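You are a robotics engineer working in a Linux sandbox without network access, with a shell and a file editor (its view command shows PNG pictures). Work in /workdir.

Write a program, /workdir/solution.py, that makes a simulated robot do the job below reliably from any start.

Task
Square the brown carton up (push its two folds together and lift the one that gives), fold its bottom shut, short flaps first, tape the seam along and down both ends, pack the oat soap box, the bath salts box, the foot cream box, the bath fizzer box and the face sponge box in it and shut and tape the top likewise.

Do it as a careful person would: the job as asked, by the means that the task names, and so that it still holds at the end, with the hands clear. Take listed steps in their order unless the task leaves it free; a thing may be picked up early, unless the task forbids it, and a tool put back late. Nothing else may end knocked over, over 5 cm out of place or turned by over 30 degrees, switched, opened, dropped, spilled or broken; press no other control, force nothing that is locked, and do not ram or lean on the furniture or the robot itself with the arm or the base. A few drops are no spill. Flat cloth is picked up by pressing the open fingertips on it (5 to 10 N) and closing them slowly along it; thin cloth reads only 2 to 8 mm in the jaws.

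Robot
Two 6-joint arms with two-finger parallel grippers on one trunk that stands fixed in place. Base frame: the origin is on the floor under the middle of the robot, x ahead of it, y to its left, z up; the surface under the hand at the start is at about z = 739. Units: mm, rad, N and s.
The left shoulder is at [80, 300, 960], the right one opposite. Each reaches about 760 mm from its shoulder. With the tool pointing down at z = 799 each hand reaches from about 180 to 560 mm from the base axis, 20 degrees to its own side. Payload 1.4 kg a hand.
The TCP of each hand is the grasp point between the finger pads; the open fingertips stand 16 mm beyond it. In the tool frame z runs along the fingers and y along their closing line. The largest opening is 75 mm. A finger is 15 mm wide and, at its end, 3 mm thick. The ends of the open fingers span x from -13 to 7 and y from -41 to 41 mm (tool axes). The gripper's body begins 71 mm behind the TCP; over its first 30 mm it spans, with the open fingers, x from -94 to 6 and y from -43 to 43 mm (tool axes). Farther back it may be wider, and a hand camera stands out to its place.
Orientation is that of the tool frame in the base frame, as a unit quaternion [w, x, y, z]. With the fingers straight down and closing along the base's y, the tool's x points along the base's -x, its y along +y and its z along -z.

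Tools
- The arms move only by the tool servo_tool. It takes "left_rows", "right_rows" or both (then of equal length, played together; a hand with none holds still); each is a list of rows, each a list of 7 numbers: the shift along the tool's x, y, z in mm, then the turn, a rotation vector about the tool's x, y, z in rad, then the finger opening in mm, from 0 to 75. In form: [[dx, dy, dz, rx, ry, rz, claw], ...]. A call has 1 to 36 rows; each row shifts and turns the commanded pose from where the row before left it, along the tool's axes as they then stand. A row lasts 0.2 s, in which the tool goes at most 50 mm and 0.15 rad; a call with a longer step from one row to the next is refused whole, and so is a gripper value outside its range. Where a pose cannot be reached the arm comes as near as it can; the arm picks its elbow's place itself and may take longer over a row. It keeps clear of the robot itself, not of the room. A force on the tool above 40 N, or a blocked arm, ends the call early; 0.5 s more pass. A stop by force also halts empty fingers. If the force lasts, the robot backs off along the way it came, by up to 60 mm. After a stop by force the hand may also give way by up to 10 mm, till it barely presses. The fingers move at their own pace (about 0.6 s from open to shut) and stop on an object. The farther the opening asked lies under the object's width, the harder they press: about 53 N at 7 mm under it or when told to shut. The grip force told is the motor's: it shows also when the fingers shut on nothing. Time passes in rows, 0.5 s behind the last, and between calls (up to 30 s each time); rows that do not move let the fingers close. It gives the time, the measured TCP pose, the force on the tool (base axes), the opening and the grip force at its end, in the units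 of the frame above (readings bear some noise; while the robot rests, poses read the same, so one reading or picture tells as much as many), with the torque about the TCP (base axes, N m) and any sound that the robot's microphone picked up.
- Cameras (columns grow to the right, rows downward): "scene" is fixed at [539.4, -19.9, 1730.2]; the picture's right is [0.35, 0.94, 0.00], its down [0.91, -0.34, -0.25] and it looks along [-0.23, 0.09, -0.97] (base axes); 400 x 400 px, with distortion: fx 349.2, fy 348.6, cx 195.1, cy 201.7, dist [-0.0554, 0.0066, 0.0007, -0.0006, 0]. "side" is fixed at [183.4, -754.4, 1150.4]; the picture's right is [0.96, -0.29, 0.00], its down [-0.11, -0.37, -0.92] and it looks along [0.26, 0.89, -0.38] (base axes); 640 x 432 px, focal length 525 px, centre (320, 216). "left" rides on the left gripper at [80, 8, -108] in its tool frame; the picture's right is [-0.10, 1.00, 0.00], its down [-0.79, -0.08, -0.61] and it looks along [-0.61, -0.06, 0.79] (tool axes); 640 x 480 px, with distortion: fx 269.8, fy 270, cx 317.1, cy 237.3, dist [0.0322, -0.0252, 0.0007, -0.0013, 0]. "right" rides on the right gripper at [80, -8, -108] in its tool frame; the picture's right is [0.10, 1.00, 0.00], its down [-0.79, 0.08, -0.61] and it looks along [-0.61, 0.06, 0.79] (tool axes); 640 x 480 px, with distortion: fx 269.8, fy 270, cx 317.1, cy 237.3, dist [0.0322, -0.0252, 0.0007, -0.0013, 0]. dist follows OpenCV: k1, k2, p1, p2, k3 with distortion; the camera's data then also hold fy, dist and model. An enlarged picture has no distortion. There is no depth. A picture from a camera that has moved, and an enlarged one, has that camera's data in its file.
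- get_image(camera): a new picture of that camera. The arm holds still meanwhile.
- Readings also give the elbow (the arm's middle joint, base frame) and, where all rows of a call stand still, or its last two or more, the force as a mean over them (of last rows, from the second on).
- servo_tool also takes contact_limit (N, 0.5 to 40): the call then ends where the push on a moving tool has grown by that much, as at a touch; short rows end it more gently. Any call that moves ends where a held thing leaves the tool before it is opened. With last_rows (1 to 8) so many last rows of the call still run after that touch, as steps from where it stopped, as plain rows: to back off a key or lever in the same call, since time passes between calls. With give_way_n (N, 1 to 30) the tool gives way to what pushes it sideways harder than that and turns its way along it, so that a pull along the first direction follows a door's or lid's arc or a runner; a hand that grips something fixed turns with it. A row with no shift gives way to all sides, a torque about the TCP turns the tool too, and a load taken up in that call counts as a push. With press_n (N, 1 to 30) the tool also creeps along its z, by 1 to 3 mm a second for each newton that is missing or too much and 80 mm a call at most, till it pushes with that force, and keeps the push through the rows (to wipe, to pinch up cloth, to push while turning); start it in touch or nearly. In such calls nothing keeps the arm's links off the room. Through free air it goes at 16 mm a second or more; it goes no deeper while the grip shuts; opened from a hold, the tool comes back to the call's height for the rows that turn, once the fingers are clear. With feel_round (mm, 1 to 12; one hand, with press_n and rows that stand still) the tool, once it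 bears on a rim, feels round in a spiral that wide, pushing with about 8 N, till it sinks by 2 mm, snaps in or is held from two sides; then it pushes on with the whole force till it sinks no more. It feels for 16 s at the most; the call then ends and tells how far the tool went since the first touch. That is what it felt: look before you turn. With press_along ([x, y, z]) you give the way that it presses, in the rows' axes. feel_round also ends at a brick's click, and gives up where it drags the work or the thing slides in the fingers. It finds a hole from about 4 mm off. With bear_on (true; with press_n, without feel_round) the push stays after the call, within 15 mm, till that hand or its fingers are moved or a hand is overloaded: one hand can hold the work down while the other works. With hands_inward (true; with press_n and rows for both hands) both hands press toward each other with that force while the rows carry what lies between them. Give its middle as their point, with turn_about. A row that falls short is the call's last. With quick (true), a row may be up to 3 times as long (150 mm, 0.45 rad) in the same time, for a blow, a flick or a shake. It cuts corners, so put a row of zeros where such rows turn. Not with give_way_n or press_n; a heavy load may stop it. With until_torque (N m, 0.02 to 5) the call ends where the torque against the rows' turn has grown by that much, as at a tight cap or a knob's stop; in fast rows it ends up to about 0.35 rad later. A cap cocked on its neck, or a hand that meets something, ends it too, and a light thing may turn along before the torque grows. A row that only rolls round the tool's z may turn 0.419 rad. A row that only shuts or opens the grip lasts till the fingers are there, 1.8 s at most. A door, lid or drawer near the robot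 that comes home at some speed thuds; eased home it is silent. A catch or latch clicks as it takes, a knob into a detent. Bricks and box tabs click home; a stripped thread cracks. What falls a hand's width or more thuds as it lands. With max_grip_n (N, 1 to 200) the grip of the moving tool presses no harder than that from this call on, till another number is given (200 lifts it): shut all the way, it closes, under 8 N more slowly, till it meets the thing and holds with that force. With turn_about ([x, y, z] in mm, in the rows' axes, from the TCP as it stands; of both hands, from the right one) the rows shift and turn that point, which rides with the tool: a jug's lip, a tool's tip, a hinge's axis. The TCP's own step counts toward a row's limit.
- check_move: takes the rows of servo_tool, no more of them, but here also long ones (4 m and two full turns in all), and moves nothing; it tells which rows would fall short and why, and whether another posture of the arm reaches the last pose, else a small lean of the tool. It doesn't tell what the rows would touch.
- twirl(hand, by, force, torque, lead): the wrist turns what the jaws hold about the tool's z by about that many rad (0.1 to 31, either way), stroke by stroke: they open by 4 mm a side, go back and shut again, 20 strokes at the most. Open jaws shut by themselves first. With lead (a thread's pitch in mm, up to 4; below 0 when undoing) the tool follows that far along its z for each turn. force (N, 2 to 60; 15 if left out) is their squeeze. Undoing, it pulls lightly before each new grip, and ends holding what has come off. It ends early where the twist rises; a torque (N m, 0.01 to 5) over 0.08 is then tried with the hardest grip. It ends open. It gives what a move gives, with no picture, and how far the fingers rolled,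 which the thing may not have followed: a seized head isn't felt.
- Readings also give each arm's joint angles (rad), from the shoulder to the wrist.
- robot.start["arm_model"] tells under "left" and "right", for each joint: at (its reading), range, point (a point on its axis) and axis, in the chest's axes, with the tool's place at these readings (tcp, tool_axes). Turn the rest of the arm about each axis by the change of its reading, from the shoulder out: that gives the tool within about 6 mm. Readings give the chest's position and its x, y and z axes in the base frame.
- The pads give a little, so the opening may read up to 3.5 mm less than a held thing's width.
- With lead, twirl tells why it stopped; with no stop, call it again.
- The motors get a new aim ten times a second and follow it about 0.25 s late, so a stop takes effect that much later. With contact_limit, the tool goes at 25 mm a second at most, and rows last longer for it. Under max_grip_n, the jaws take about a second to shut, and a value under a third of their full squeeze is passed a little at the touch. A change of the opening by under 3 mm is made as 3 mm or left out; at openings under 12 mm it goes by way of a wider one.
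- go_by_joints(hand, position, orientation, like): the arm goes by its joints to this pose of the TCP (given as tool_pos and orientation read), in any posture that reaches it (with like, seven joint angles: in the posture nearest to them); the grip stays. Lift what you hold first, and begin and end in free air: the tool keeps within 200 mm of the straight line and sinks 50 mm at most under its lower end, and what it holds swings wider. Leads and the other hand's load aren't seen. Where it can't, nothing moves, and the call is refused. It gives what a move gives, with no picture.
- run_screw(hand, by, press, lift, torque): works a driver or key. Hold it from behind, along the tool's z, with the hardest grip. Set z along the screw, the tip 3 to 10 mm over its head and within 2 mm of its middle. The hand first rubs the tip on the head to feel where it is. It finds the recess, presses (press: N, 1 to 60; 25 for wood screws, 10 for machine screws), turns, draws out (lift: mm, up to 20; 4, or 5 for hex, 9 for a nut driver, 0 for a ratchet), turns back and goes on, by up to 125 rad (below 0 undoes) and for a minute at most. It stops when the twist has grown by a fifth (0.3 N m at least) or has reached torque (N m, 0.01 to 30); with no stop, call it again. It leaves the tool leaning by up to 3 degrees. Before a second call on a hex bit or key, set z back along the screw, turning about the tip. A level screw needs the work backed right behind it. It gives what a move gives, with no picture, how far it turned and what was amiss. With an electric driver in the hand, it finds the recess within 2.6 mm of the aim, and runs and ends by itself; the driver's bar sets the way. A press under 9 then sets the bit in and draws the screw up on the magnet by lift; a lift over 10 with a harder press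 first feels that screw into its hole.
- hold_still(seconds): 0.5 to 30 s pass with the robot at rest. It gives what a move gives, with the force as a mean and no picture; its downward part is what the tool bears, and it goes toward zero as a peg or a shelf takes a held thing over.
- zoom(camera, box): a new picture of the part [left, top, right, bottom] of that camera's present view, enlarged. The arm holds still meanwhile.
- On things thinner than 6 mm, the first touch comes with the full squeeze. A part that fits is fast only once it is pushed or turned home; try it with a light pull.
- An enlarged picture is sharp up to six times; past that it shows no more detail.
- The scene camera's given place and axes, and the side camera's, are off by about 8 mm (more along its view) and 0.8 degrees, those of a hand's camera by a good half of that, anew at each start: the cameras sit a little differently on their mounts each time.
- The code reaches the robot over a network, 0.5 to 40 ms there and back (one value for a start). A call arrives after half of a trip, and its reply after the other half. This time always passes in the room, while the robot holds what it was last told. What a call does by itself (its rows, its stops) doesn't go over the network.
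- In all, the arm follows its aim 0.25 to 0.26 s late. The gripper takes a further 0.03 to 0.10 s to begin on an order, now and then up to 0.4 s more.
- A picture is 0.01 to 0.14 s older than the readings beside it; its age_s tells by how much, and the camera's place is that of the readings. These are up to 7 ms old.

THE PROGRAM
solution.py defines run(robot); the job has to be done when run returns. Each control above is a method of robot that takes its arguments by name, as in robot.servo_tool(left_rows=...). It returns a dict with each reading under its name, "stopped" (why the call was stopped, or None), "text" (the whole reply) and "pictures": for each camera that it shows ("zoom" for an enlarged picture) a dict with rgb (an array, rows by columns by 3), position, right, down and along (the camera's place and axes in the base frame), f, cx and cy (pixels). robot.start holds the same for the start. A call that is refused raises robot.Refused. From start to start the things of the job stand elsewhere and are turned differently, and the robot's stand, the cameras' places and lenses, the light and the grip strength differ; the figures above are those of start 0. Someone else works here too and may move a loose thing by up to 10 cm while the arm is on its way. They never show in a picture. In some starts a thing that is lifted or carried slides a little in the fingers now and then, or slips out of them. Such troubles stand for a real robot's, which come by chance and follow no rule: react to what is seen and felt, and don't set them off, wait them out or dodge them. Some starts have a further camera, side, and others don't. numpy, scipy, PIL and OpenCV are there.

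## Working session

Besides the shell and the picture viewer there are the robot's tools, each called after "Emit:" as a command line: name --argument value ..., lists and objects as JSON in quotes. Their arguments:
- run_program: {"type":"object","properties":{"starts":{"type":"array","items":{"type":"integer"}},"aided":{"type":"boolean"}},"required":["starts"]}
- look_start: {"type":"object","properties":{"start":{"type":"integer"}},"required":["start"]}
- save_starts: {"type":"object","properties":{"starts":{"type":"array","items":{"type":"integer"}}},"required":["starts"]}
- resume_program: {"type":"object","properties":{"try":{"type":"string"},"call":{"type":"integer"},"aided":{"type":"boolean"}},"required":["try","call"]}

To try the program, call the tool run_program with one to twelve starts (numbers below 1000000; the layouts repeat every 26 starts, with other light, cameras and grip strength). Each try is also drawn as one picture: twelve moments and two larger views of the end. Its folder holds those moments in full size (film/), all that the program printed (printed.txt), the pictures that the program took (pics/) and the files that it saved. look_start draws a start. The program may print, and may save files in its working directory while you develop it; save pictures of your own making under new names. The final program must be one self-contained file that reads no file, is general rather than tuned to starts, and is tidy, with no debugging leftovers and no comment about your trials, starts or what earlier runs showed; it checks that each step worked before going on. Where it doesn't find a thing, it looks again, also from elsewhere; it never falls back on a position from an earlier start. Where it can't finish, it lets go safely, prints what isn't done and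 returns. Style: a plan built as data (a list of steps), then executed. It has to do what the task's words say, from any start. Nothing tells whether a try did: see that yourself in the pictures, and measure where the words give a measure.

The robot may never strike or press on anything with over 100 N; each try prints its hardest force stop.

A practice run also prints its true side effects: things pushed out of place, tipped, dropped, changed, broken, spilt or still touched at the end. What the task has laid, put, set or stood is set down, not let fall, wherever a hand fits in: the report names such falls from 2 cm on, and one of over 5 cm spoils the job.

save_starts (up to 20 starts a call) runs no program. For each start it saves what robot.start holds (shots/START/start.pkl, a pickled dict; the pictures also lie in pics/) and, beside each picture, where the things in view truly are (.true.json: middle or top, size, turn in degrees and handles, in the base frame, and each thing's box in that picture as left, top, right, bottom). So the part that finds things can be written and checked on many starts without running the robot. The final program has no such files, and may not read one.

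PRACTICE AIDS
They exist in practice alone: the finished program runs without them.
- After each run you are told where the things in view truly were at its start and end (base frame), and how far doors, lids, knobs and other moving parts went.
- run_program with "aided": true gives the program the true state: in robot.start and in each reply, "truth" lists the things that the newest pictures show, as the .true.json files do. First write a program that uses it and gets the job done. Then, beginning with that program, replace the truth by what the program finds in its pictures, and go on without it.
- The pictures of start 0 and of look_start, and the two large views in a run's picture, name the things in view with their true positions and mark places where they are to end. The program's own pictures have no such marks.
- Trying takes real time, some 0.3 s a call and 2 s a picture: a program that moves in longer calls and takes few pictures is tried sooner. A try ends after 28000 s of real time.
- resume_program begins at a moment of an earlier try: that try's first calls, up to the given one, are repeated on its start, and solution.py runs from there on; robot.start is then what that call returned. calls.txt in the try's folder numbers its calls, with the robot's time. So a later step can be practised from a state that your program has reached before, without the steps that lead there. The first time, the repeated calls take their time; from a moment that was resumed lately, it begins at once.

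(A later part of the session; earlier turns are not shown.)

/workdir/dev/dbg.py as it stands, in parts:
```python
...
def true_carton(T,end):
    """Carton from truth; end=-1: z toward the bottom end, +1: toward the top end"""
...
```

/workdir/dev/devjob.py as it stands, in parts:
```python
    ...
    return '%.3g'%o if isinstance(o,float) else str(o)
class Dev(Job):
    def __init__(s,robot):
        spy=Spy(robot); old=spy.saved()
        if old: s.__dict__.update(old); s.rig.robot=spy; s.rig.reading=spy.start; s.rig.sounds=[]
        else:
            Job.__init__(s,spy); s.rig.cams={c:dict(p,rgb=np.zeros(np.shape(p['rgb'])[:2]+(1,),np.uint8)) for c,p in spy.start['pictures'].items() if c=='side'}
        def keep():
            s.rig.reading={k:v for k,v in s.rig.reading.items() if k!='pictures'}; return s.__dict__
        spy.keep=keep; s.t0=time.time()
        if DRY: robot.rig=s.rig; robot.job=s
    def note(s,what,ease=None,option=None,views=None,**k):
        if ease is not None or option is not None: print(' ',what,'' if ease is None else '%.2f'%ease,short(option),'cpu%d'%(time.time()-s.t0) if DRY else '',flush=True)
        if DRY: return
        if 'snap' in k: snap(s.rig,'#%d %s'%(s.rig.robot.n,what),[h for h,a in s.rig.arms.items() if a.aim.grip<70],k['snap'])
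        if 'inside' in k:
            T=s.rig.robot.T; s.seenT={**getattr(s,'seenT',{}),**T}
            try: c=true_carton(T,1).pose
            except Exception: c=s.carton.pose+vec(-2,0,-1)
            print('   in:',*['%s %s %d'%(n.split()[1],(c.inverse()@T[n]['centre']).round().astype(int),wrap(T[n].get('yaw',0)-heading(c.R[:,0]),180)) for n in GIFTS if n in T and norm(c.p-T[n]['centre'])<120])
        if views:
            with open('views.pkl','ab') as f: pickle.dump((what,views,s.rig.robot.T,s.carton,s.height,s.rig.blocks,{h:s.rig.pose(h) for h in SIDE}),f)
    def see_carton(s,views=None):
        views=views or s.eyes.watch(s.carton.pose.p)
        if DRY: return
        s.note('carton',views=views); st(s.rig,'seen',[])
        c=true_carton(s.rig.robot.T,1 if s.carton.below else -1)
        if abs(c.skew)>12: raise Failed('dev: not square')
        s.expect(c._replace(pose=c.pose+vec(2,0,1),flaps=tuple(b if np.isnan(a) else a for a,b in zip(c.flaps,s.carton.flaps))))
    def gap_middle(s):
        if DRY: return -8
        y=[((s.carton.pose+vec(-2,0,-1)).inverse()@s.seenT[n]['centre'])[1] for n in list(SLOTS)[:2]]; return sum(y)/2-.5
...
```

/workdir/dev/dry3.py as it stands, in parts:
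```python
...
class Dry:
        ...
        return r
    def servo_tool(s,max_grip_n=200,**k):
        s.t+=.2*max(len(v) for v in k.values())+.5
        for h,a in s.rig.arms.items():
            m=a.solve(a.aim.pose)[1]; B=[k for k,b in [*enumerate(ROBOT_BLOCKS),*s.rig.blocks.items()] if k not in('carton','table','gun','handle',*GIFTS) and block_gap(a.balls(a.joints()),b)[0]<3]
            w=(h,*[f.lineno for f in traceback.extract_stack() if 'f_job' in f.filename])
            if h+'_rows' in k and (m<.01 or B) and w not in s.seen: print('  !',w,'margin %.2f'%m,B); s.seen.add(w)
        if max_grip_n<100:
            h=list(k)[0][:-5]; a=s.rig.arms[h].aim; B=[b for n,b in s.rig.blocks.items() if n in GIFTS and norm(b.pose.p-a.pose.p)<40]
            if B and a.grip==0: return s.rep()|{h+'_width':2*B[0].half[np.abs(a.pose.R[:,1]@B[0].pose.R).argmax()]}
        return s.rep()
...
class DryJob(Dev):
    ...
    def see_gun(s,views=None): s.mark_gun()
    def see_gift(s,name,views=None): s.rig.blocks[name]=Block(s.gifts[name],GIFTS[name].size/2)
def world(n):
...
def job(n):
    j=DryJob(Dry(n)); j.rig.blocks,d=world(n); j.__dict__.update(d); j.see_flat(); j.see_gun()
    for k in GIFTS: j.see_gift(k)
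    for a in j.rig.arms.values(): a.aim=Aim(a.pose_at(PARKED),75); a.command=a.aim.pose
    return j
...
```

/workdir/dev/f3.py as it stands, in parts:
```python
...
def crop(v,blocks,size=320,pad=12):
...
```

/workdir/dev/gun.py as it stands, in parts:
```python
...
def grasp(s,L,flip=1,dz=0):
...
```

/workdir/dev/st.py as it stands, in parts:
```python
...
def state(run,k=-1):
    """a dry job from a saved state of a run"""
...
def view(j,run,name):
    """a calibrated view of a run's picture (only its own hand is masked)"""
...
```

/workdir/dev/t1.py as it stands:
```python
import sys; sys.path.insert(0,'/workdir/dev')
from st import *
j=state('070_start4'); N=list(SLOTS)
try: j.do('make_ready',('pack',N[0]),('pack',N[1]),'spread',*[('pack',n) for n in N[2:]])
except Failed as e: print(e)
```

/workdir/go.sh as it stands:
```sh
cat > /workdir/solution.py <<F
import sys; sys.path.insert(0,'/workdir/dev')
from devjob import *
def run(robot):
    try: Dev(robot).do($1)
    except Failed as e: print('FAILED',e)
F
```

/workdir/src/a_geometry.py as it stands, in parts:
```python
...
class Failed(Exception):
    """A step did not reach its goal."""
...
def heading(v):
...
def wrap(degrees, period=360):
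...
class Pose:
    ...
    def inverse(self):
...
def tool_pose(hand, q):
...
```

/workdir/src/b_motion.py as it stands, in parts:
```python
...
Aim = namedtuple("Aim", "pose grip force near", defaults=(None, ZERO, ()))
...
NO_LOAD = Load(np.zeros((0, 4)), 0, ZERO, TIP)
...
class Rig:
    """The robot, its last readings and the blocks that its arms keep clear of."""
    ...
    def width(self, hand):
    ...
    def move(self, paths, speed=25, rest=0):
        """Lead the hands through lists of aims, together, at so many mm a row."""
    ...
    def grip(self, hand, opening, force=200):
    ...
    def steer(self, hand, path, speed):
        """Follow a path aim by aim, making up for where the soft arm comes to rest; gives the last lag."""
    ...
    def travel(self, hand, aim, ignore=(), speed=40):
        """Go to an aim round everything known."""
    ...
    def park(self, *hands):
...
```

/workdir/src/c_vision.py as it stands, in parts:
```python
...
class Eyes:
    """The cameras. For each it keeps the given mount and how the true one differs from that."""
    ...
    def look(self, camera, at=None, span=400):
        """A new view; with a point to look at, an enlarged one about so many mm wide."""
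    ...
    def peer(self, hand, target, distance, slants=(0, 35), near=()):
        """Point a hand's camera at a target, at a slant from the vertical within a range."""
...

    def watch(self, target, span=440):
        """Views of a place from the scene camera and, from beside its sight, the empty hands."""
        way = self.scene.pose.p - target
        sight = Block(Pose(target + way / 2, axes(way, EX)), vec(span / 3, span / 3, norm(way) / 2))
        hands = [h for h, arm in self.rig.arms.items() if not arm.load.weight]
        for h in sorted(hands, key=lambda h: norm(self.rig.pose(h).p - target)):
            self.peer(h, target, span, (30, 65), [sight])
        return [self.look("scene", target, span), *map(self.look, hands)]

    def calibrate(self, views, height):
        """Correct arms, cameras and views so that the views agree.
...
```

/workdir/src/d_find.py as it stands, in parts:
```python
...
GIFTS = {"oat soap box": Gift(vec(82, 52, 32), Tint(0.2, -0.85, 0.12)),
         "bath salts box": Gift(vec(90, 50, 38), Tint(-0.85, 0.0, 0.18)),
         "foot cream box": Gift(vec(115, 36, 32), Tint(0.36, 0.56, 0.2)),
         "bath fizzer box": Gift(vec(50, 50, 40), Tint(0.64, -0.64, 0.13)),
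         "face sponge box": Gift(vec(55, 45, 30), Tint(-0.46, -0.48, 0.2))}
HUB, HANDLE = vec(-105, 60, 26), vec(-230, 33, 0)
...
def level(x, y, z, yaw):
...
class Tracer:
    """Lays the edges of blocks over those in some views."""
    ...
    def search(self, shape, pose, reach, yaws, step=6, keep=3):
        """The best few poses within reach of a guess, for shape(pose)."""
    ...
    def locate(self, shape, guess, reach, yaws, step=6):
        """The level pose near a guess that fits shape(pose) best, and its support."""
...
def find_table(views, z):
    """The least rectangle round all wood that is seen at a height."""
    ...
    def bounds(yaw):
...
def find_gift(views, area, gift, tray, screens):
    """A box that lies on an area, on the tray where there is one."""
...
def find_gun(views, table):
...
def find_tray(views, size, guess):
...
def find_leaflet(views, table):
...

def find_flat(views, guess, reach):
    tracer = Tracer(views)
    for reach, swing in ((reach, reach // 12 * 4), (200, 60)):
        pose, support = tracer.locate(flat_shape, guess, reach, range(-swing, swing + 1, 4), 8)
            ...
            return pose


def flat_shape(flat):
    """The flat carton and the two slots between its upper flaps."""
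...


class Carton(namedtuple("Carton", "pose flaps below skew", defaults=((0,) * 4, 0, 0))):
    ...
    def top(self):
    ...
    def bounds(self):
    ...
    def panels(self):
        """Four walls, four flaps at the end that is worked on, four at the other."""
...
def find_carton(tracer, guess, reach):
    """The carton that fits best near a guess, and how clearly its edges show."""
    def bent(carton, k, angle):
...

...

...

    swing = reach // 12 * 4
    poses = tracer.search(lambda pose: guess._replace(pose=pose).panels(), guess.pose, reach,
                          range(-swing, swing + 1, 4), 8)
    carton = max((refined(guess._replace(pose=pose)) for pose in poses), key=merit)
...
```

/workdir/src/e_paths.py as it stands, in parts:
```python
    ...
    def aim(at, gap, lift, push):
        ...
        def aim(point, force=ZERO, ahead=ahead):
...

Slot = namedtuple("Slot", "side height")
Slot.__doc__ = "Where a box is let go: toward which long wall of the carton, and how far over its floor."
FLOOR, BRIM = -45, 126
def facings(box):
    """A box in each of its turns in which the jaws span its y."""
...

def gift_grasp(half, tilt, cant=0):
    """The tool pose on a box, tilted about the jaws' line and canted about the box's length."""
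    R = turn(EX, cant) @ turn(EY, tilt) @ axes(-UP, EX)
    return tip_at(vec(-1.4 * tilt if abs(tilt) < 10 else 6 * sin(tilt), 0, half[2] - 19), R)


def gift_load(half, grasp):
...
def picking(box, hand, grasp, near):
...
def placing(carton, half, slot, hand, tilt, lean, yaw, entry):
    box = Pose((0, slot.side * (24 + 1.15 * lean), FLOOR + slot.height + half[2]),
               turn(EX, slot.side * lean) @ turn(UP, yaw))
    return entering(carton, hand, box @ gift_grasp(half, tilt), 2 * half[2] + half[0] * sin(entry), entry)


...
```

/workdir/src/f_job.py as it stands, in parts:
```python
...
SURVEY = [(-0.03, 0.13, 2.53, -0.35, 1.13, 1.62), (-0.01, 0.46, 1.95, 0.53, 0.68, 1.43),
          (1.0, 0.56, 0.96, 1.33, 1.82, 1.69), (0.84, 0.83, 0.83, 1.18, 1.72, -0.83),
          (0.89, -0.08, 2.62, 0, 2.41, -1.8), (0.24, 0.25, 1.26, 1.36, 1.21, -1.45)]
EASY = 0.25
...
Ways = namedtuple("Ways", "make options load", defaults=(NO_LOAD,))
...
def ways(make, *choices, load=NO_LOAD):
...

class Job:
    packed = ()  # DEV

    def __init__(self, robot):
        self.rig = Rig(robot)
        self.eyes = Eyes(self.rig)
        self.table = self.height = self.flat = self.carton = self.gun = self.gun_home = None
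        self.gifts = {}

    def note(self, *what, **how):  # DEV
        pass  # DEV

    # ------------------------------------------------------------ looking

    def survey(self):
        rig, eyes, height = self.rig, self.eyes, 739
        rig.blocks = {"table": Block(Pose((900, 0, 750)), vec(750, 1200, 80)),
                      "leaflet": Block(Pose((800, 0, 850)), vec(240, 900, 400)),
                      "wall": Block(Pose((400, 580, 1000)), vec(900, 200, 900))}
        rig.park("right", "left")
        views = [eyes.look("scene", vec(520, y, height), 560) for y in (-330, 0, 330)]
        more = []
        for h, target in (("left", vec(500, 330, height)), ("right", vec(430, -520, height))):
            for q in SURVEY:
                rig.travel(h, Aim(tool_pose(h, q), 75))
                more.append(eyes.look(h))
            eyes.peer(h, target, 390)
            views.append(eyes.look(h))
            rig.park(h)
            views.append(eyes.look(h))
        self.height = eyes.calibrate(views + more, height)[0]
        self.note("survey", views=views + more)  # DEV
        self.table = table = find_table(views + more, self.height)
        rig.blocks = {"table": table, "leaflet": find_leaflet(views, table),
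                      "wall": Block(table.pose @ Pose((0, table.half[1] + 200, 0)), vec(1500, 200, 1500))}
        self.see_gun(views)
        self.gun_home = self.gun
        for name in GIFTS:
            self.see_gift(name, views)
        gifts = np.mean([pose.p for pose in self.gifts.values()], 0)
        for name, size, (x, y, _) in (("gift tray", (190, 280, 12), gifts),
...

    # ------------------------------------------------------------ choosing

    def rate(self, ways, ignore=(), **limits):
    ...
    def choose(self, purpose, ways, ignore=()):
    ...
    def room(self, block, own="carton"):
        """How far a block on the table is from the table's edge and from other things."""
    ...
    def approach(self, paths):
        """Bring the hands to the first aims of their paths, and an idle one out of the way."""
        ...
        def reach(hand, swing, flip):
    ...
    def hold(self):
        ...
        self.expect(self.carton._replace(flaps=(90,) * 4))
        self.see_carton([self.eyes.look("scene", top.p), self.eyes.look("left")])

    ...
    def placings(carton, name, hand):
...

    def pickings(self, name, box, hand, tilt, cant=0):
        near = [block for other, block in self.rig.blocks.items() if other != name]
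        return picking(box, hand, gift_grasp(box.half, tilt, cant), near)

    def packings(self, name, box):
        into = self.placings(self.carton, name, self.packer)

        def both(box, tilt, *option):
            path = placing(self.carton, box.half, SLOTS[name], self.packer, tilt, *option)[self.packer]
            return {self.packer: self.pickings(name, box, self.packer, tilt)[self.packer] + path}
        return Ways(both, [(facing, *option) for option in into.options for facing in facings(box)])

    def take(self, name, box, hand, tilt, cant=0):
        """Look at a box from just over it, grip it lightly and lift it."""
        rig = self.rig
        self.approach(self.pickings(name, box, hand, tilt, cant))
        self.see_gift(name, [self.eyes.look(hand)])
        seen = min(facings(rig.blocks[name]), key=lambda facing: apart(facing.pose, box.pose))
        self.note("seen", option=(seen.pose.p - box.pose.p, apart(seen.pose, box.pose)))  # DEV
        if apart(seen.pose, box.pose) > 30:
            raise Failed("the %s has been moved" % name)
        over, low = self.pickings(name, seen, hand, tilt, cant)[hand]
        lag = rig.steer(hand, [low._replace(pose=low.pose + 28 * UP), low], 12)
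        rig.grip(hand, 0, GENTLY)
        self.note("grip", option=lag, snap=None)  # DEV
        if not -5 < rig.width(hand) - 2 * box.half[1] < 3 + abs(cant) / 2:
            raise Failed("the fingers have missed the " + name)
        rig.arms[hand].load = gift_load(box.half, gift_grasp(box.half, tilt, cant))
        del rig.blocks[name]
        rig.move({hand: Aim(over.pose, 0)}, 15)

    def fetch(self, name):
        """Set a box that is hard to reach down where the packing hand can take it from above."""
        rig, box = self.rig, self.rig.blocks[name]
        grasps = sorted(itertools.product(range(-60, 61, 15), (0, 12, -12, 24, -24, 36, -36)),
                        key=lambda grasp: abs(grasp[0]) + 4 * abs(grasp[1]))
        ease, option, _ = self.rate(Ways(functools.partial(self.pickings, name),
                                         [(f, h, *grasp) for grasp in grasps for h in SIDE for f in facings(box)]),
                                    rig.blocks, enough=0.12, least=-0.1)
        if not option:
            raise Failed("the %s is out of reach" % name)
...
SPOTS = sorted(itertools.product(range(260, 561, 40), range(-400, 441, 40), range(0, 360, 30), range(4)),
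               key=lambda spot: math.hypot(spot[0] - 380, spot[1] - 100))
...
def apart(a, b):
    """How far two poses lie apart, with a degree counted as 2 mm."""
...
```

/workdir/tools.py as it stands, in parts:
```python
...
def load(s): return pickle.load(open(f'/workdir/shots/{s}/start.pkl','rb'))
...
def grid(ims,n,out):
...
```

View /workdir/v/a.png

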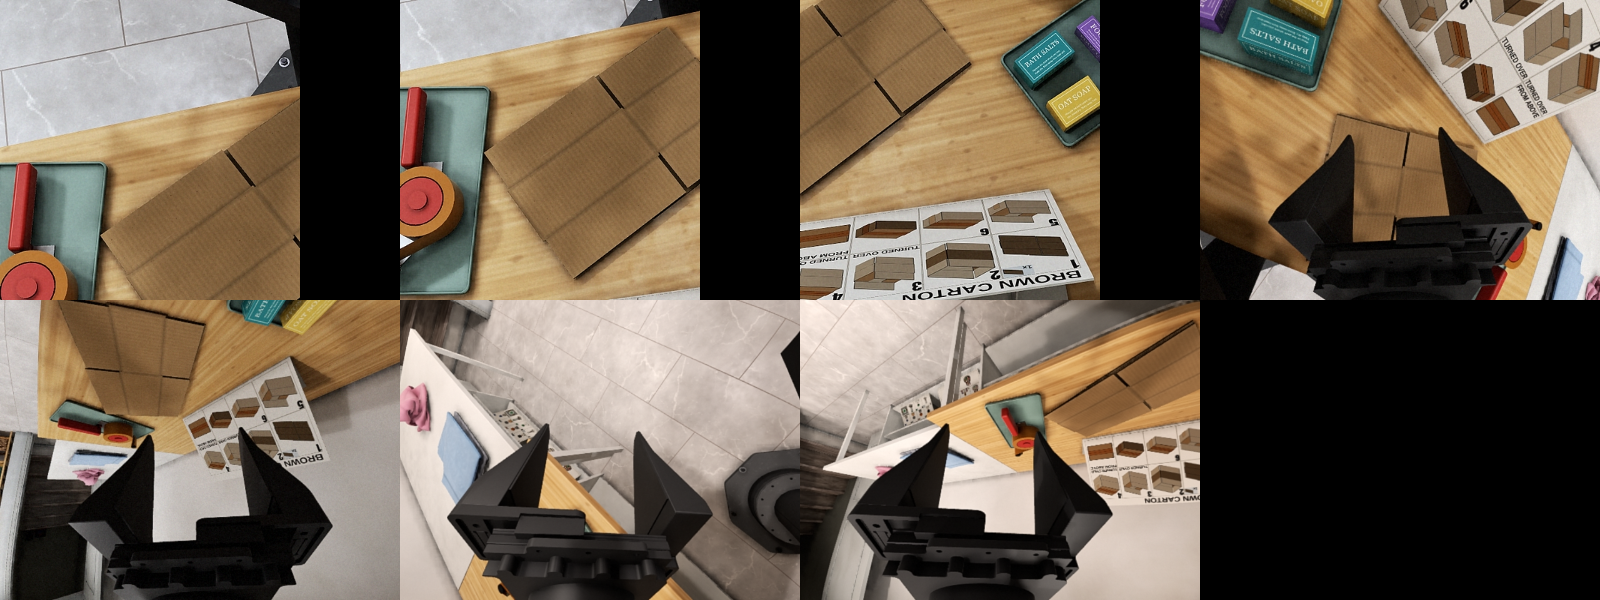

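```bash
cd /workdir && cat runs/0[5-7]*/printed.txt | grep '>>' | sed -E 's/[0-9]+(\.[0-9]+)?/N/g' | sort | uniq -c | sort -rn | cut -c1-300 | head -30; ls runs/074_start4; grep -n "hold_still" runs/074_start4/calls.txt | tail -8; tail -25 runs/074_start4/printed.txt | cut -c1-220
```

```text
     13   >> heard: rip
      9   >> heard: snap
      3   >> stopped in row N (left hand): the arm was blocked (hand on something outside); the commanded pose is now the measured one
      3   >> stopped in row N (left hand): the arm was blocked (arm near the robot's body); the commanded pose is now the measured one
      3   >> left hand out of reach, approached as far as the arm can: row N (row N: the arm would meet the robot's body; short by N mm and N rad)
      2   >> the left forearm leant on something, up to N N
      2   >> stopped in row N (left hand): the arm was blocked (forearm on something outside); the commanded pose is now the measured one
      2   >> left hand out of reach, approached as far as the arm can: row N (row N: the arm would meet the other arm; short by N mm and N rad)
      2   >> left hand out of reach, approached as far as the arm can: row N (row N: joint N at its end (N is at the shoulder); short by N mm and N rad)
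      2   >> heard: rip, rip
      1   >> stopped in row N (left hand): the held thing left the tool; the commanded pose is now the measured one
      1   >> right hand out of reach, approached as far as the arm can: row N (row N: the arm would meet the other arm; short by N mm and N rad)
      1   >> heard: snap, rip
      1   >> hardest press of base, trunk or arm so far: N N
calls.txt
film
film.png
pics
printed.txt
solution.py
state3.pkl
views.pkl
180:180 383.6 s hold_still
253:253 490.7 s hold_still
254:254 491.7 s hold_still
255:255 492.7 s hold_still
283:283 558.9 s hold_still
303:303 605.5 s hold_still
304:304 606.5 s hold_still
321:321 671.4 s hold_still
== make_ready  (clock 606.5)
  station 0.11 (382 -65.5 49.9 170) 
  station 0.11 (382 -65.5 49.9 170) 
  slide  (1 (0.444 (40 45)) (-0.0718 (10 55))) 
  slide  (0.6 (0.388 (25 30)) (0.462 (10 45))) 
seen c[ 433 -118  789] az62 w89 th87.4 kb90 lb90 rb90
  station 0.14 (375 -37.9 62.3 100) 
  slide  (1 (0.526 (40 45)) (0.331 (10 45))) 
seen c[382 -47 789] az64 w89 th87.4 lb90 rb90
  station 0.19 (384 -47 64.7 0) 
== pack (bath salts box) (clock 671.4)
  fetch 0.48 (left 15 0 (380 160 150 0)) 
  seen  ([25.  3.  0.] 26.6) 
  grip  [-3.  0. -1.] 
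#24 grip L e[1 1 0] F[0 0 1] w50 c[382 -47 789] az64 w89 th87.4 kb90 fb90 lb90
  pack 0.30 (0 12 0 20) 
  seen  ([10. -1.  0.] 26) 
  grip  [-2.  1.  1.] 
#37 grip L e[ 1  1 -3] F[0 0 0] w50 c[382 -47 789] az65 w89 th87.4 kb90 fb90 lb90
  >> stopped in row 7 (left hand): the held thing left the tool; the commanded pose is now the measured one
  tips [  1.  -32.3  58.2] [-268.7   24.3  182.6]
failed L e[0 0 0] F[ 0 -1  0] w22 R e[0 0 0] F[0 0 0] w75 c[382 -46 789] az63 w90 th87.5 kb90 fb90
FAILED a move was stopped: stopped in row 7 (left hand): the held thing left the tool; the commanded pose is now the measured one
```

```bash
cd /workdir && mkdir -p old/src7 && cp src/*.py old/src7/ && python3 - <<'E'
import re
s=open('src/f_job.py').read()
a=s.index('class Job:'); b=s.index('    # ------------------------------------------------------------ choosing')
s=s[:a]+'''class Job:
    def __init__(self, robot):
        self.rig = Rig(robot)
        self.eyes = Eyes(self.rig)
        self.table = self.height = self.flat = self.carton = self.gun = self.gun_home = None
        self.packed, self.packer = {}, "left"

    def note(self, *what, **how):  # DEV
        pass  # DEV

    # ------------------------------------------------------------ looking

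    def survey(self):
        rig, eyes, height = self.rig, self.eyes, 739
        rig.blocks = {"table": Block(Pose((900, 0, 750)), vec(750, 1200, 80)),
                      "leaflet": Block(Pose((800, 0, 850)), vec(240, 900, 400)),
                      "wall": Block(Pose((400, 580, 1000)), vec(900, 200, 900))}
        rig.park("right", "left")
        views = [eyes.look("scene", vec(520, y, height), 560) for y in (-330, 0, 330)]
        more = []
        for h, target in (("left", vec(470, 330, height)), ("right", vec(430, -520, height))):
            for q in SURVEY:
                rig.travel(h, Aim(tool_pose(h, q), 75))
                more.append(eyes.look(h))
            eyes.peer(h, target, 390)
            views.append(eyes.look(h))
            rig.park(h)
            views.append(eyes.look(h))
        self.height = eyes.calibrate(views + more, height)[0]
        self.note("survey", views=views + more)  # DEV
        self.table = table = find_table(views + more, self.height)
        rig.blocks = {"table": table, "leaflet": find_leaflet(views, table),
                      "wall": Block(table.pose @ Pose((0, table.half[1] + 200, 0)), vec(1500, 200, 1500))}
        corner = table.pose @ Pose(table.half * (-1, 1, 1))
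        self.gun = corner @ Pose((350, -1080, 0))
        self.see_gun(views)
        self.gun_home = self.gun
        rig.blocks["tape tray"] = find_tray(views, (170, 335, 12), self.gun @ Pose((-140, 50, -29)))
        places = [spot(views, gift.tint, table, 22, 30, self.screens()) for gift in GIFTS.values()]
        middle = np.median([place for place, amount in places if amount > 0.3] or [corner @ (200, -250, 22)], 0)
        close = eyes.watch(middle, hands=["left"])
        rig.blocks["gift tray"] = tray = find_tray(views + close, (190, 280, 12), Pose(middle - 16 * UP))
        for name in GIFTS:
            rig.blocks[name] = tray
            self.see_gift(name, views + close)
        x, y, _ = (tray.pose.p + self.gun @ HANDLE) / 2
        self.flat = level(x, y, self.height + 7, heading(self.gun @ HUB - tray.pose.p))
        self.see_flat(views)

    def screens(self):
        return [self.rig.blocks[name] for name in ("leaflet", "gun", "handle", "carton") if name in self.rig.blocks]

    def seek(self, what, find, place, views):
        """Find a thing in the given views, else in new ones of its place, else of those beside it."""
        places = [place + y * self.table.pose.R[:, 1] for y in (0, 150, -150)]
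        for views in itertools.chain([views] if views else [], map(self.eyes.watch, places)):
            found = find(views, 48) or find(views, 160)
            self.note(what, views=views, found=found)  # DEV
            if found:
                return found
        raise Failed("the %s is not to be seen" % what)

    def area(self, place, reach):
        return self.table if reach > 100 else Block(level(*place[:2], self.height, 0), vec(reach, reach, 0))

    def see_gun(self, views=None):
        self.gun = self.seek("tape gun", lambda views, _: find_gun(views, self.table), self.gun @ HUB, views)
        self.mark_gun()

    def mark_gun(self):
        self.rig.blocks["gun"] = Block(self.gun @ Pose((-75, 51, 0)), vec(87, 64, 29))
        self.rig.blocks["handle"] = Block(self.gun @ Pose(HANDLE), vec(63, 11, 16))

    def see_gift(self, name, views=None):
        blocks = self.rig.blocks

        def find(views, reach):
            area = self.area(blocks[name].pose.p, reach)
            return find_gift(views, area, GIFTS[name], blocks["gift tray"], self.screens())
        blocks[name] = self.seek(name, find, blocks[name].pose.p, views)

    def see_flat(self, views=None):
        self.flat = self.seek("flat carton", lambda views, reach: find_flat(views, self.flat, reach),
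                              self.flat.p, views)
        self.rig.blocks["carton"] = flat_shape(self.flat)[0]

    def see_carton(self, *guesses, views=None):
        """Find the carton as it is expected or else, should it fit better, as one of the guesses."""
        def find(views, reach):
            tracer = Tracer(views)
            fits = [find_carton(tracer, guess, reach) for guess in (self.carton, *guesses)]
            carton, support = max(fits, key=lambda fit: fit[1])
            self.note("support", option=[fit[1] for fit in fits] if support < 0.55 else None)  # DEV
            return carton if support > 0.48 else None
        self.expect(self.seek("carton", find, self.carton.pose.p, views))

    def expect(self, carton):
        self.carton = carton
        self.rig.blocks["carton"] = carton.bounds()

'''+s[b:]
s=s.replace('self.see_carton([self.eyes.look("scene", top.p), self.eyes.look("left")])','self.see_carton(views=[self.eyes.look("scene", top.p), self.eyes.look("left")])')
a=s.index('    def pickings(self'); b=s.index('SPOTS = ')
s=s[:a]+'''    def pickings(self, name, box, hand, tilt, cant=0):
        near = [block for other, block in self.rig.blocks.items() if other != name]
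        return picking(box, hand, gift_grasp(box.half, SLOTS[name], tilt, cant), near)

    def packings(self, name, box):
        into = self.placings(self.carton, name, self.packer)

        def both(box, tilt, *option):
            path = placing(self.carton, box.half, SLOTS[name], self.packer, tilt, *option)[self.packer]
            return {self.packer: self.pickings(name, box, self.packer, tilt)[self.packer] + path}
        return Ways(both, [(facing, *option) for option in into.options for facing in facings(box)])

    def take(self, name, box, hand, tilt, cant=0):
        """Look at a box from just over it, grip it lightly and lift it."""
        rig = self.rig
        self.approach(self.pickings(name, box, hand, tilt, cant))
        self.see_gift(name, [self.eyes.look(hand)])
        seen = min(facings(rig.blocks[name]), key=lambda facing: apart(facing.pose, box.pose))
        if apart(seen.pose, box.pose) > 30:
            raise Failed("the %s has been moved" % name)
        over, low = self.pickings(name, seen, hand, tilt, cant)[hand]
        lag = rig.steer(hand, [low._replace(pose=low.pose + 32 * UP), low], 12)
        rig.grip(hand, 0, GENTLY)
        self.note("grip", option=(lag, rig.width(hand), rig.reading[hand + "_grasp_force"]))  # DEV
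        if not -5 < rig.width(hand) - 2 * box.half[1] < 3 + abs(cant) / 2:
            raise Failed("the fingers have missed the " + name)
        rig.arms[hand].load = gift_load(box.half, seen.pose.inverse() @ low.pose)
        del rig.blocks[name]
        rig.move({hand: Aim(over.pose, 0)}, 15)

    def fetch(self, name):
        """Set a box that is hard to reach down where the packing hand can take it from above."""
        rig, box = self.rig, self.rig.blocks[name]
        grasps = sorted(itertools.product(range(-60, 61, 15), (0, 12, -12, 24, -24, 36, -36)),
                        key=lambda grasp: abs(grasp[0]) + 4 * abs(grasp[1]))
        ease, option, _ = self.rate(Ways(functools.partial(self.pickings, name),
                                         [(f, h, *grasp) for grasp in grasps for h in SIDE for f in facings(box)]),
                                    rig.blocks, enough=0.12, least=-0.1)
        if not option:
            raise Failed("the %s is out of reach" % name)
        box, hand, *grasp = option

        def both(x, y, yaw, facing):
            there = Block(level(x, y, self.height + box.half[2], yaw), box.half)
            if facing < len(facings(there)) and self.room(there, name) > 25:
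                return self.pickings(name, there, hand, *grasp), self.pickings(name, facings(there)[facing], self.packer, 0)

        best = 0, None
        for spot in SPOTS:
            pair = both(*spot)
            ease = min(rig.ease(paths, (*rig.blocks, "other arm"), best[0]) for paths in pair) if pair else 0
            if ease > best[0]:
                best = ease, pair[0][hand], spot
            if ease > EASY:
                break
        self.note("fetch", best[0], (hand, *grasp, best[-1]))  # DEV
        if not best[1]:
            raise Failed("there is no room to set the %s down" % name)
        over, low = best[1]
        self.take(name, box, hand, *grasp)
        rig.travel(hand, Aim(over.pose, 0))
        rig.move({hand: Aim(low.pose, 0)}, 10, rest=1)
        self.release(hand, low.grip)
        rig.move({hand: over})
        rig.blocks[name] = box._replace(pose=low.pose @ gift_grasp(box.half, SLOTS[name], *grasp).inverse())
        self.see_gift(name, [self.eyes.look(hand)])

    def release(self, hand, opening):
        self.rig.arms[hand].load = NO_LOAD
        self.rig.grip(hand, opening, GENTLY)
        self.rig.grip(hand, opening)

    def see_packed(self, name, views):
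        floor = Block(self.carton.pose @ Pose((FLOOR + SLOTS[name].base - 7) * UP), vec(100, 65, 0))
        found = find_gift(views, floor, GIFTS[name], None, self.carton.panels()[:8])
        self.note(name, views=views, found=found)  # DEV
        return found

    def pack(self, name):
        rig, hand = self.rig, self.packer
        if self.rate(self.packings(name, rig.blocks[name]), rig.blocks, enough=0.05)[0] < 0.05:
            self.fetch(name)
        ease, option, paths = self.rate(self.packings(name, rig.blocks[name]), rig.blocks, enough=EASY, least=-0.1)
        if not paths:
            raise Failed("the arm has no room for packing the " + name)
        self.note("pack", ease, option[1:])  # DEV
        self.take(name, option[0], hand, option[1])
        path = paths[hand][2:]
        rig.travel(hand, path[0])
        self.note("hover", views=[self.eyes.look(hand)])  # DEV
        lag = rig.steer(hand, path[1:], 14)
        self.note("low", option=lag)  # DEV
        wide = 2 * option[0].half[1] + 7
        self.release(hand, wide)
        rig.move({hand: [Aim(aim.pose, wide) for aim in path[-2:0:-1]]}, 14)
        self.packed[name] = self.see_packed(name, [self.eyes.look(hand)])
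        self.note("placed", inside=1)  # DEV
        rig.move({hand: Aim(path[0].pose, wide)})

    def spread(self):
        """Open the fingers between the two outer boxes, which slides them to the walls."""
        rig, hand = self.rig, self.packer
        across = self.gap_middle()  # DEV
        path = self.choose("the gap in the carton", ways(functools.partial(spreading, self.carton, across, hand),
                                                         (0, 180), (20, 0)))[hand]
        self.approach({hand: path})
        lag = rig.steer(hand, path[1:], 14)
        self.note("in gap", option=lag)  # DEV
        middle = self.carton.pose.R @ (0, -1 - across, 0)
        rig.move({hand: [Aim(path[-1].pose + t * middle, 38 * t) for t in (0.35, 0.55, 0.75, 0.88, 1)]}, rest=3)
        self.note("spread", option=rig.width(hand), views=[self.eyes.look(hand)], inside=1)  # DEV
        rig.move({hand: [Aim(aim.pose + middle, 20) for aim in path[::-1]]}, 14)
        self.see_carton()


GENTLY = 200
SLOTS = {"bath salts box": Slot(-1, 0, 10, 26), "oat soap box": Slot(1, 0, 12, 21), "foot cream box": Slot(0, 0, 14, 16),
         "face sponge box": Slot(-1, 38, 7, 19), "bath fizzer box": Slot(1, 32, 7, 24)}
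'''+s[b:]
open('src/f_job.py','w').write(s)

s=open('src/e_paths.py').read()
s=s.replace('''Slot = namedtuple("Slot", "side height")
Slot.__doc__ = "Where a box is let go: toward which long wall of the carton, and how far over its floor."''','''Slot = namedtuple("Slot", "side base gap depth")
Slot.__doc__ = """Where a box goes: toward which long wall, and how high it rests over the carton's floor;
how far over that it is let go, and how far down its sides the fingers reach."""''')
s=s.replace('def gift_grasp(half, tilt, cant=0):','def gift_grasp(half, slot, tilt, cant=0):').replace('half[2] - 19), R)','half[2] - slot.depth), R)')
s=s.replace('FLOOR + slot.height + half[2]','FLOOR + slot.base + slot.gap + half[2]').replace('gift_grasp(half, tilt), 2','gift_grasp(half, slot, tilt), 2')
open('src/e_paths.py','w').write(s)

s=open('src/c_vision.py').read()
s=s.replace('def watch(self, target, span=440):','def watch(self, target, span=460, hands=SIDE):').replace('hands = [h for h, arm in self.rig.arms.items() if not arm.load.weight]','hands = [h for h in hands if not self.rig.arms[h].load.weight]')
open('src/c_vision.py','w').write(s)

s=open('src/d_find.py').read()
a=s.index('def find_flat'); b=s.index('def flat_shape')
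s=s[:a]+'''def swings(reach):
    """The turns to try for a thing that may have strayed so far."""
    return range(-(reach // 12) * 4, reach // 3 + 1, 4)


def find_flat(views, guess, reach):
    tracer = Tracer(views)
    pose, support = tracer.locate(flat_shape, guess, reach, swings(reach), 8)
    return pose if support > 0.45 and tracer.support(flat_shape(pose), [1, 2]).mean() > 0.4 else None


'''+s[b:]
s=s.replace('''    swing = reach // 12 * 4
    poses = tracer.search(lambda pose: guess._replace(pose=pose).panels(), guess.pose, reach,
                          range(-swing, swing + 1, 4), 8)''','''    poses = tracer.search(lambda pose: guess._replace(pose=pose).panels(), guess.pose, reach, swings(reach), 8)''')
open('src/d_find.py','w').write(s)

s=open('dev/devjob.py').read()
a=s.index('    def see_carton'); b=s.index('    def gap_middle')
s=s[:a]+s[b:]
s=s.replace("s.rig.sounds=[]\n","s.rig.sounds=[]; s.__dict__.setdefault('packed',{}); s.__dict__.setdefault('packer','left')\n")
s=s.replace("        if views:\n","""        if 'found' in k: print('   saw',what,compare(s,what,k['found']),flush=True)
        if views:
""")
s=s.replace("class Dev(Job):","""def compare(s,what,f):
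    T=s.rig.robot.T; I=lambda v:','.join('%d'%round(x) for x in v)
    if not f: return 'NOTHING'
    P=getattr(f,'pose',f); o='%s az%d'%(I(P.p[:2]),heading(P.R[:,0]))+(' sk%.1f f%s'%(f.skew,I(f.flaps)) if what=='carton' else '')
    try:
        if what=='carton':
            c=true_carton(T,1 if f.below else -1); return o+' | err %s a%.1f sk%.1f f%s'%(I(P.p-c.pose.p),wrap(heading(P.R[:,0])-heading(c.pose.R[:,0])),c.skew,I(np.nan_to_num(c.flaps,nan=-99)))
        if what=='tape gun': t=T['red tape gun']; return o+' | err %s a%.1f'%(I(P@(-233,33,0)-t['handles'][0]),wrap(heading(P.R[:,0])-t['yaw']))
        t=T['brown carton' if 'flat' in what else what]; return o+' | err %s a%.1f'%(I(P@(-75*('flat' in what),0,0)-t['centre']),wrap(heading(P.R[:,0])-t['yaw'],90))
    except Exception: return o
class Dev(Job):""")
open('dev/devjob.py','w').write(s)

s=open('dev/dry3.py').read()
s=s.replace("    def see_gift(s,name,views=None): s.rig.blocks[name]=Block(s.gifts[name],GIFTS[name].size/2)","""    def see_gift(s,name,views=None): pass
    def see_packed(s,name,views=None): return Block(s.carton.pose@Pose((0,36*SLOTS[name].side,-25)),GIFTS[name].size/2)
    def see_carton(s,*g,views=None): views or s.eyes.watch(s.carton.pose.p)""")
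s=s.replace("    for k in GIFTS: j.see_gift(k)","    for k in GIFTS: j.rig.blocks[k]=Block(j.gifts[k],GIFTS[k].size/2)")
s=s.replace("def servo_tool(s,max_grip_n=200,**k):","def servo_tool(s,max_grip_n=None,**k):").replace("if max_grip_n<100:","if max_grip_n:")
open('dev/dry3.py','w').write(s)
E
time python3 dev/t1.py
```

```text
== make_ready  (clock 0.5)
  station 0.11 (382 -65.5 49.9 170) cpu8
  station 0.11 (382 -65.5 49.9 170) cpu18
  slide  (1 (0.444 (40 45)) (-0.0718 (10 55))) cpu18
  slide  (0.6 (0.388 (25 30)) (0.462 (10 45))) cpu19
  station 0.14 (370 -73.5 46.7 72.1) cpu21
  slide  (1 (0.431 (40 45)) (-0.296 (10 55))) cpu21
  slide  (0.6 (0.481 (40 45)) (0.2 (10 45))) cpu22
  station 0.16 (394 -89.5 53.1 0) cpu23
== pack (bath salts box) (clock 41.4)
  fetch 0.48 (left 15 0 (380 120 180 0)) cpu23
  grip  ([ 0. -0.  0.] 50 0.1) cpu23
  pack 0.25 (-8 12 180 20) cpu23
  grip  ([-0. -0.  0.] 50 0.1) cpu23
  low  [ 0. -0.  0.] cpu23
== pack (oat soap box) (clock 85.8)
  fetch 0.44 (left 15 0 (380 120 180 0)) cpu23
  grip  ([ 0. -0.  0.] 52 0.1) cpu23
  pack 0.23 (0 0 180 20) cpu23
  grip  ([ 0. -0.  0.] 52 0.1) cpu23
  low  [-0. -0.  0.] cpu24
== spread  (clock 125.7)
  the gap in the carton 0.08 (0 20) cpu24
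  in gap  [ 0. -0. -0.] cpu24
  spread  38 cpu24
== pack (foot cream box) (clock 146.9)
  fetch 0.39 (left -15 12 (380 120 180 0)) cpu24
  grip  ([ 0. -0. -0.] 36 0.1) cpu24
  pack 0.16 (-8 12 180 20) cpu24
  grip  ([ 0. -0.  0.] 36 0.1) cpu24
  low  [-0.  0. -0.] cpu24
== pack (face sponge box) (clock 193.9)
  fetch 0.42 (left 45 0 (380 120 90 2)) cpu24
  grip  ([ 0.  0. -0.] 55 0.1) cpu25
  pack 0.22 (-8 12 180 20) cpu25
  grip  ([ 0. -0.  0.] 45 0.1) cpu25
  low  [-0.  0.  0.] cpu25
== pack (bath fizzer box) (clock 239.0)
  fetch 0.31 (left 45 12 (380 120 90 2)) cpu25
  ! ('left', 588, 566, 528) margin 0.23 ['gift tray']
  grip  ([-0.  0.  0.] 50 0.1) cpu25
  pack 0.23 (0 0 180 20) cpu25
  grip  ([ 0. -0. -0.] 50 0.1) cpu25
  low  [-0.  0. -0.] cpu25
real	0m26.400s
user	0m28.874s
sys	0m0.150s
```

```bash
cd /workdir && python3 - <<'E'
import sys; sys.path.insert(0,'/workdir/dev')
from st import *
j=state('074_start4'); ims=[]
for p in ('373_left','384_left','386_left'):
    v=view(j,'074_start4',p); g=GIFTS['bath salts box']; t=time.time()
    b=find_gift([v],j.table,g,j.rig.blocks['gift tray'],j.screens()); print(b and (b.pose.p,heading(b.pose.R[:,0])),time.time()-t)
    ims.append(crop(v,[b],400,40))
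tools.grid(ims,3,'/workdir/v/a.png')
E
sed -i 's/^GENTLY = 200/GENTLY = 20/' src/f_job.py
sed -i 's/        rig.grip(hand, 0, GENTLY)/        rig.grip(hand, 0, 200 if "salts" in name else GENTLY)/' src/f_job.py
sh go.sh "('pack','bath salts box'),('pack','oat soap box'),'spread',('pack','foot cream box'),('pack','face sponge box'),('pack','bath fizzer box')"
```

```text
(array([526.3, 212.6, 764.1]), np.float64(7.931269228326224)) 0.13983869552612305
(array([358.6, 174.8, 757.1]), np.float64(149.6181680766837)) 0.1381678581237793
(array([357.4, 174.9, 757.1]), np.float64(149.0710614812287)) 0.13722467422485352
```

View /workdir/v/a.png

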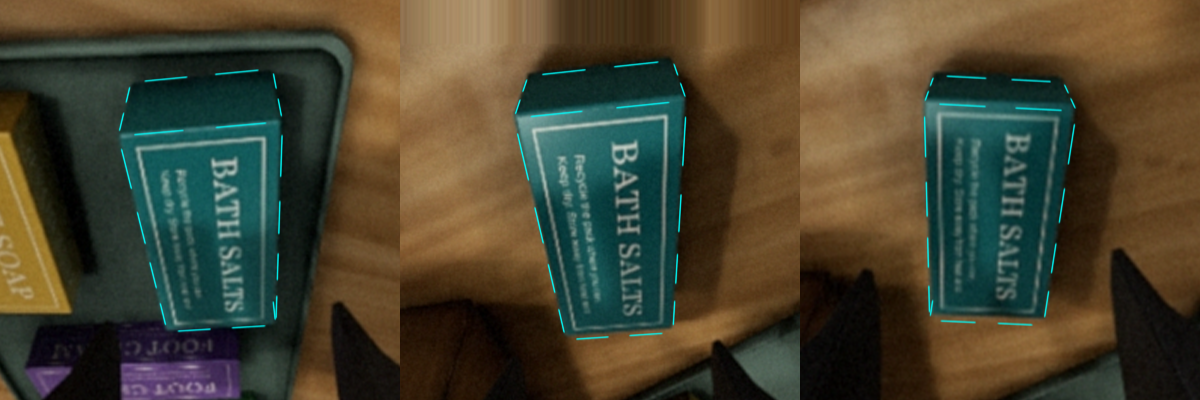

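Emit:
resume_program --try "074_start4" --call 321 --aided true

```text
start 4: the program ran to its end; ended at 802 s after 84 calls; force stops 0; side effects: none; picture: runs/075_start4/film.png
truly, at the start (base frame, mm): brown carton middle [420.0, -104.0, 738.0], turned -93.0 degrees; oat soap box middle [530.0, 124.0, 759.0], turned 3.0 degrees; brown carton inside top [375.0, -101.0, 815.0], turned -93.0 degrees; bath salts box middle [524.0, 213.0, 762.0], turned 8.0 degrees; foot cream box middle [625.0, 177.0, 759.0], turned -83.0 degrees; bath fizzer box middle [709.0, 139.0, 763.0], turned -89.0 degrees; face sponge box middle [699.0, 228.0, 758.0], turned -80.0 degrees; brown carton left bottom flap middle [337.0, -64.0, 745.0], turned to 0.0 degrees (shut 90.0, open 0.0); brown carton front bottom flap middle [331.0, -99.0, 738.0], turned to 0.0 degrees (shut 90.0, open 0.0); brown carton left wall middle [422.0, -69.0, 745.0], turned to 2.0 degrees (shut 90.0, open 0.0); brown carton back bottom flap middle [322.0, -248.0, 747.0], turned to 0.0 degrees (shut 90.0, open 0.0); brown carton back wall middle [411.0, -254.0, 747.0], turned to 178.0 degrees (shut 90.0, open 0.0); brown carton right bottom flap middle [324.0, -283.0, 741.0], turned to -0.0 degrees (shut 90.0, open 0.0); brown carton left top flap middle [507.0, -74.0, 745.0], turned to 0.0 degrees (shut 90.0, open 0.0); brown carton front top flap middle [508.0, -109.0, 738.0], turned to 0.0 degrees (shut 90.0, open 0.0); brown carton right wall middle [409.0, -289.0, 741.0], turned to 2.0 degrees (shut 90.0, open 0.0)
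truly, at the end (base frame, mm): brown carton middle [459.0, -80.0, 789.0], turned -115.0 degrees; oat soap box middle [345.0, -26.0, 758.0], turned -115.0 degrees; brown carton inside top [389.0, -48.0, 744.0], turned -115.0 degrees; bath salts box middle [436.0, -68.0, 763.0], turned -115.0 degrees; foot cream box middle [550.0, 163.0, 759.0], turned -82.0 degrees; bath fizzer box middle [709.0, 139.0, 763.0], turned -89.0 degrees; face sponge box middle [699.0, 228.0, 758.0], turned -80.0 degrees; gift tray middle [611.0, 176.0, 743.0], turned -85.0 degrees; brown carton right top flap middle [342.0, -153.0, 874.0], turned to -0.0 degrees (shut 90.0, open 0.0); brown carton left top flap middle [435.0, 51.0, 874.0], turned to 0.0 degrees (shut 90.0, open 0.0); brown carton left wall middle [435.0, 51.0, 789.0], turned to 87.4 degrees (shut 90.0, open 0.0); brown carton left bottom flap middle [420.0, 15.0, 742.0], turned to 89.7 degrees (shut 90.0, open 0.0); brown carton right wall middle [341.0, -153.0, 789.0], turned to 87.4 degrees (shut 90.0, open 0.0); brown carton back top flap middle [317.0, -22.0, 878.0], turned to -0.6 degrees (shut 90.0, open 0.0); brown carton front top flap middle [459.0, -80.0, 878.0], turned to 0.9 degrees (shut 90.0, open 0.0); brown carton front bottom flap middle [425.0, -64.0, 738.0], turned to 90.0 degrees (shut 90.0, open 0.0)
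truly, parts that move: brown carton left bottom flap turns from 90 (shut) to 0 (open) degrees: 0 at the start, 0 to 89.9 on the way, 89.7 at the end; brown carton front bottom flap turns from 90 (shut) to 0 (open) degrees: 0 at the start, 0 to 90.2 on the way, 90 at the end; brown carton left wall turns from 90 (shut) to 0 (open) degrees: 2 at the start, 2 to 87.4 on the way, 87.4 at the end; brown carton back bottom flap turns from 90 (shut) to 0 (open) degrees: 0 at the start, 0 to 90.2 on the way, 90 at the end; brown carton back wall turns from 90 (shut) to 0 (open) degrees: 178 at the start, 92.6 to 178 on the way, 92.6 at the end; brown carton right bottom flap turns from 90 (shut) to 0 (open) degrees: -0 at the start, -0 to 89.9 on the way, 89.7 at the end; brown carton left top flap turns from 90 (shut) to 0 (open) degrees: 0 at the start, 0 to 0 on the way, 0 at the end; brown carton front top flap turns from 90 (shut) to 0 (open) degrees: 0 at the start, 0 to 1 on the way, 0.9 at the end
== pack (bath salts box) (clock 672.4)
  fetch 0.48 (left 15 0 (380 160 150 0)) 
   saw bath salts box 527,213 az7 | err 3,0,2 a-0.0
  grip  ([-1. -0.  0.] 48 52.8) 
   saw bath salts box 382,162 az150 | err 4,0,2 a0.3
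  pack 0.30 (0 12 0 20) 
   saw bath salts box 380,161 az149 | err 2,-1,2 a-0.1
  grip  ([-2.  0.  1.] 48 53.1) 
  low  [-1.  2. -2.] 
   saw bath salts box 423,-65 az65 | err 1,-3,1 a1.0
   in: salts [  4 -37 -26] 0
== pack (oat soap box) (clock 719.6)
  fetch 0.44 (left 15 0 (380 160 150 0)) 
   saw oat soap box 533,124 az3 | err 3,0,2 a0.2
  grip  ([-1. -0.  0.] 50.8 16.2) 
   saw oat soap box 380,162 az150 | err 2,0,2 a-0.7
  pack 0.25 (0 0 0 20) 
   saw oat soap box 379,161 az150 | err 1,-1,2 a-0.4
  grip  ([-0. -0.  0.] 50.8 16.6) 
  low  [-3.  1. -1.] 
   saw oat soap box 366,-38 az67 | err 0,0,1 a2.2
   in: soap [  3  17 -29] 0 salts [  4 -44 -26] 0
== spread  (clock 770.9)
  the gap in the carton 0.13 (180 20) 
  in gap  [-1.  0. -3.] 
  spread  38 
   in: soap [  5  50 -31] 0 salts [  4 -51 -26] 0
   saw carton 388,-50 az65 sk-2.5 f0,-1,0,1 | err 0,1,1 a-0.3 sk-2.6 f0,-1,0,1
== pack (foot cream box) (clock 792.3)
  fetch 0.26 (left -15 12 (380 160 150 0)) 
   saw foot cream box 572,164 az97 | err 4,-3,2 a-0.3
  tips [ 310.7 -122.1  -19. ] [-267.6   33.4  181. ]
failed L e[2 2 1] F[-2  0  0] w56 R e[ 0  1 -1] F[ 0 -1  0] w75 c[388 -51 789] az65 w89 th87.4 fb90 lb90
FAILED the foot cream box has been moved
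```

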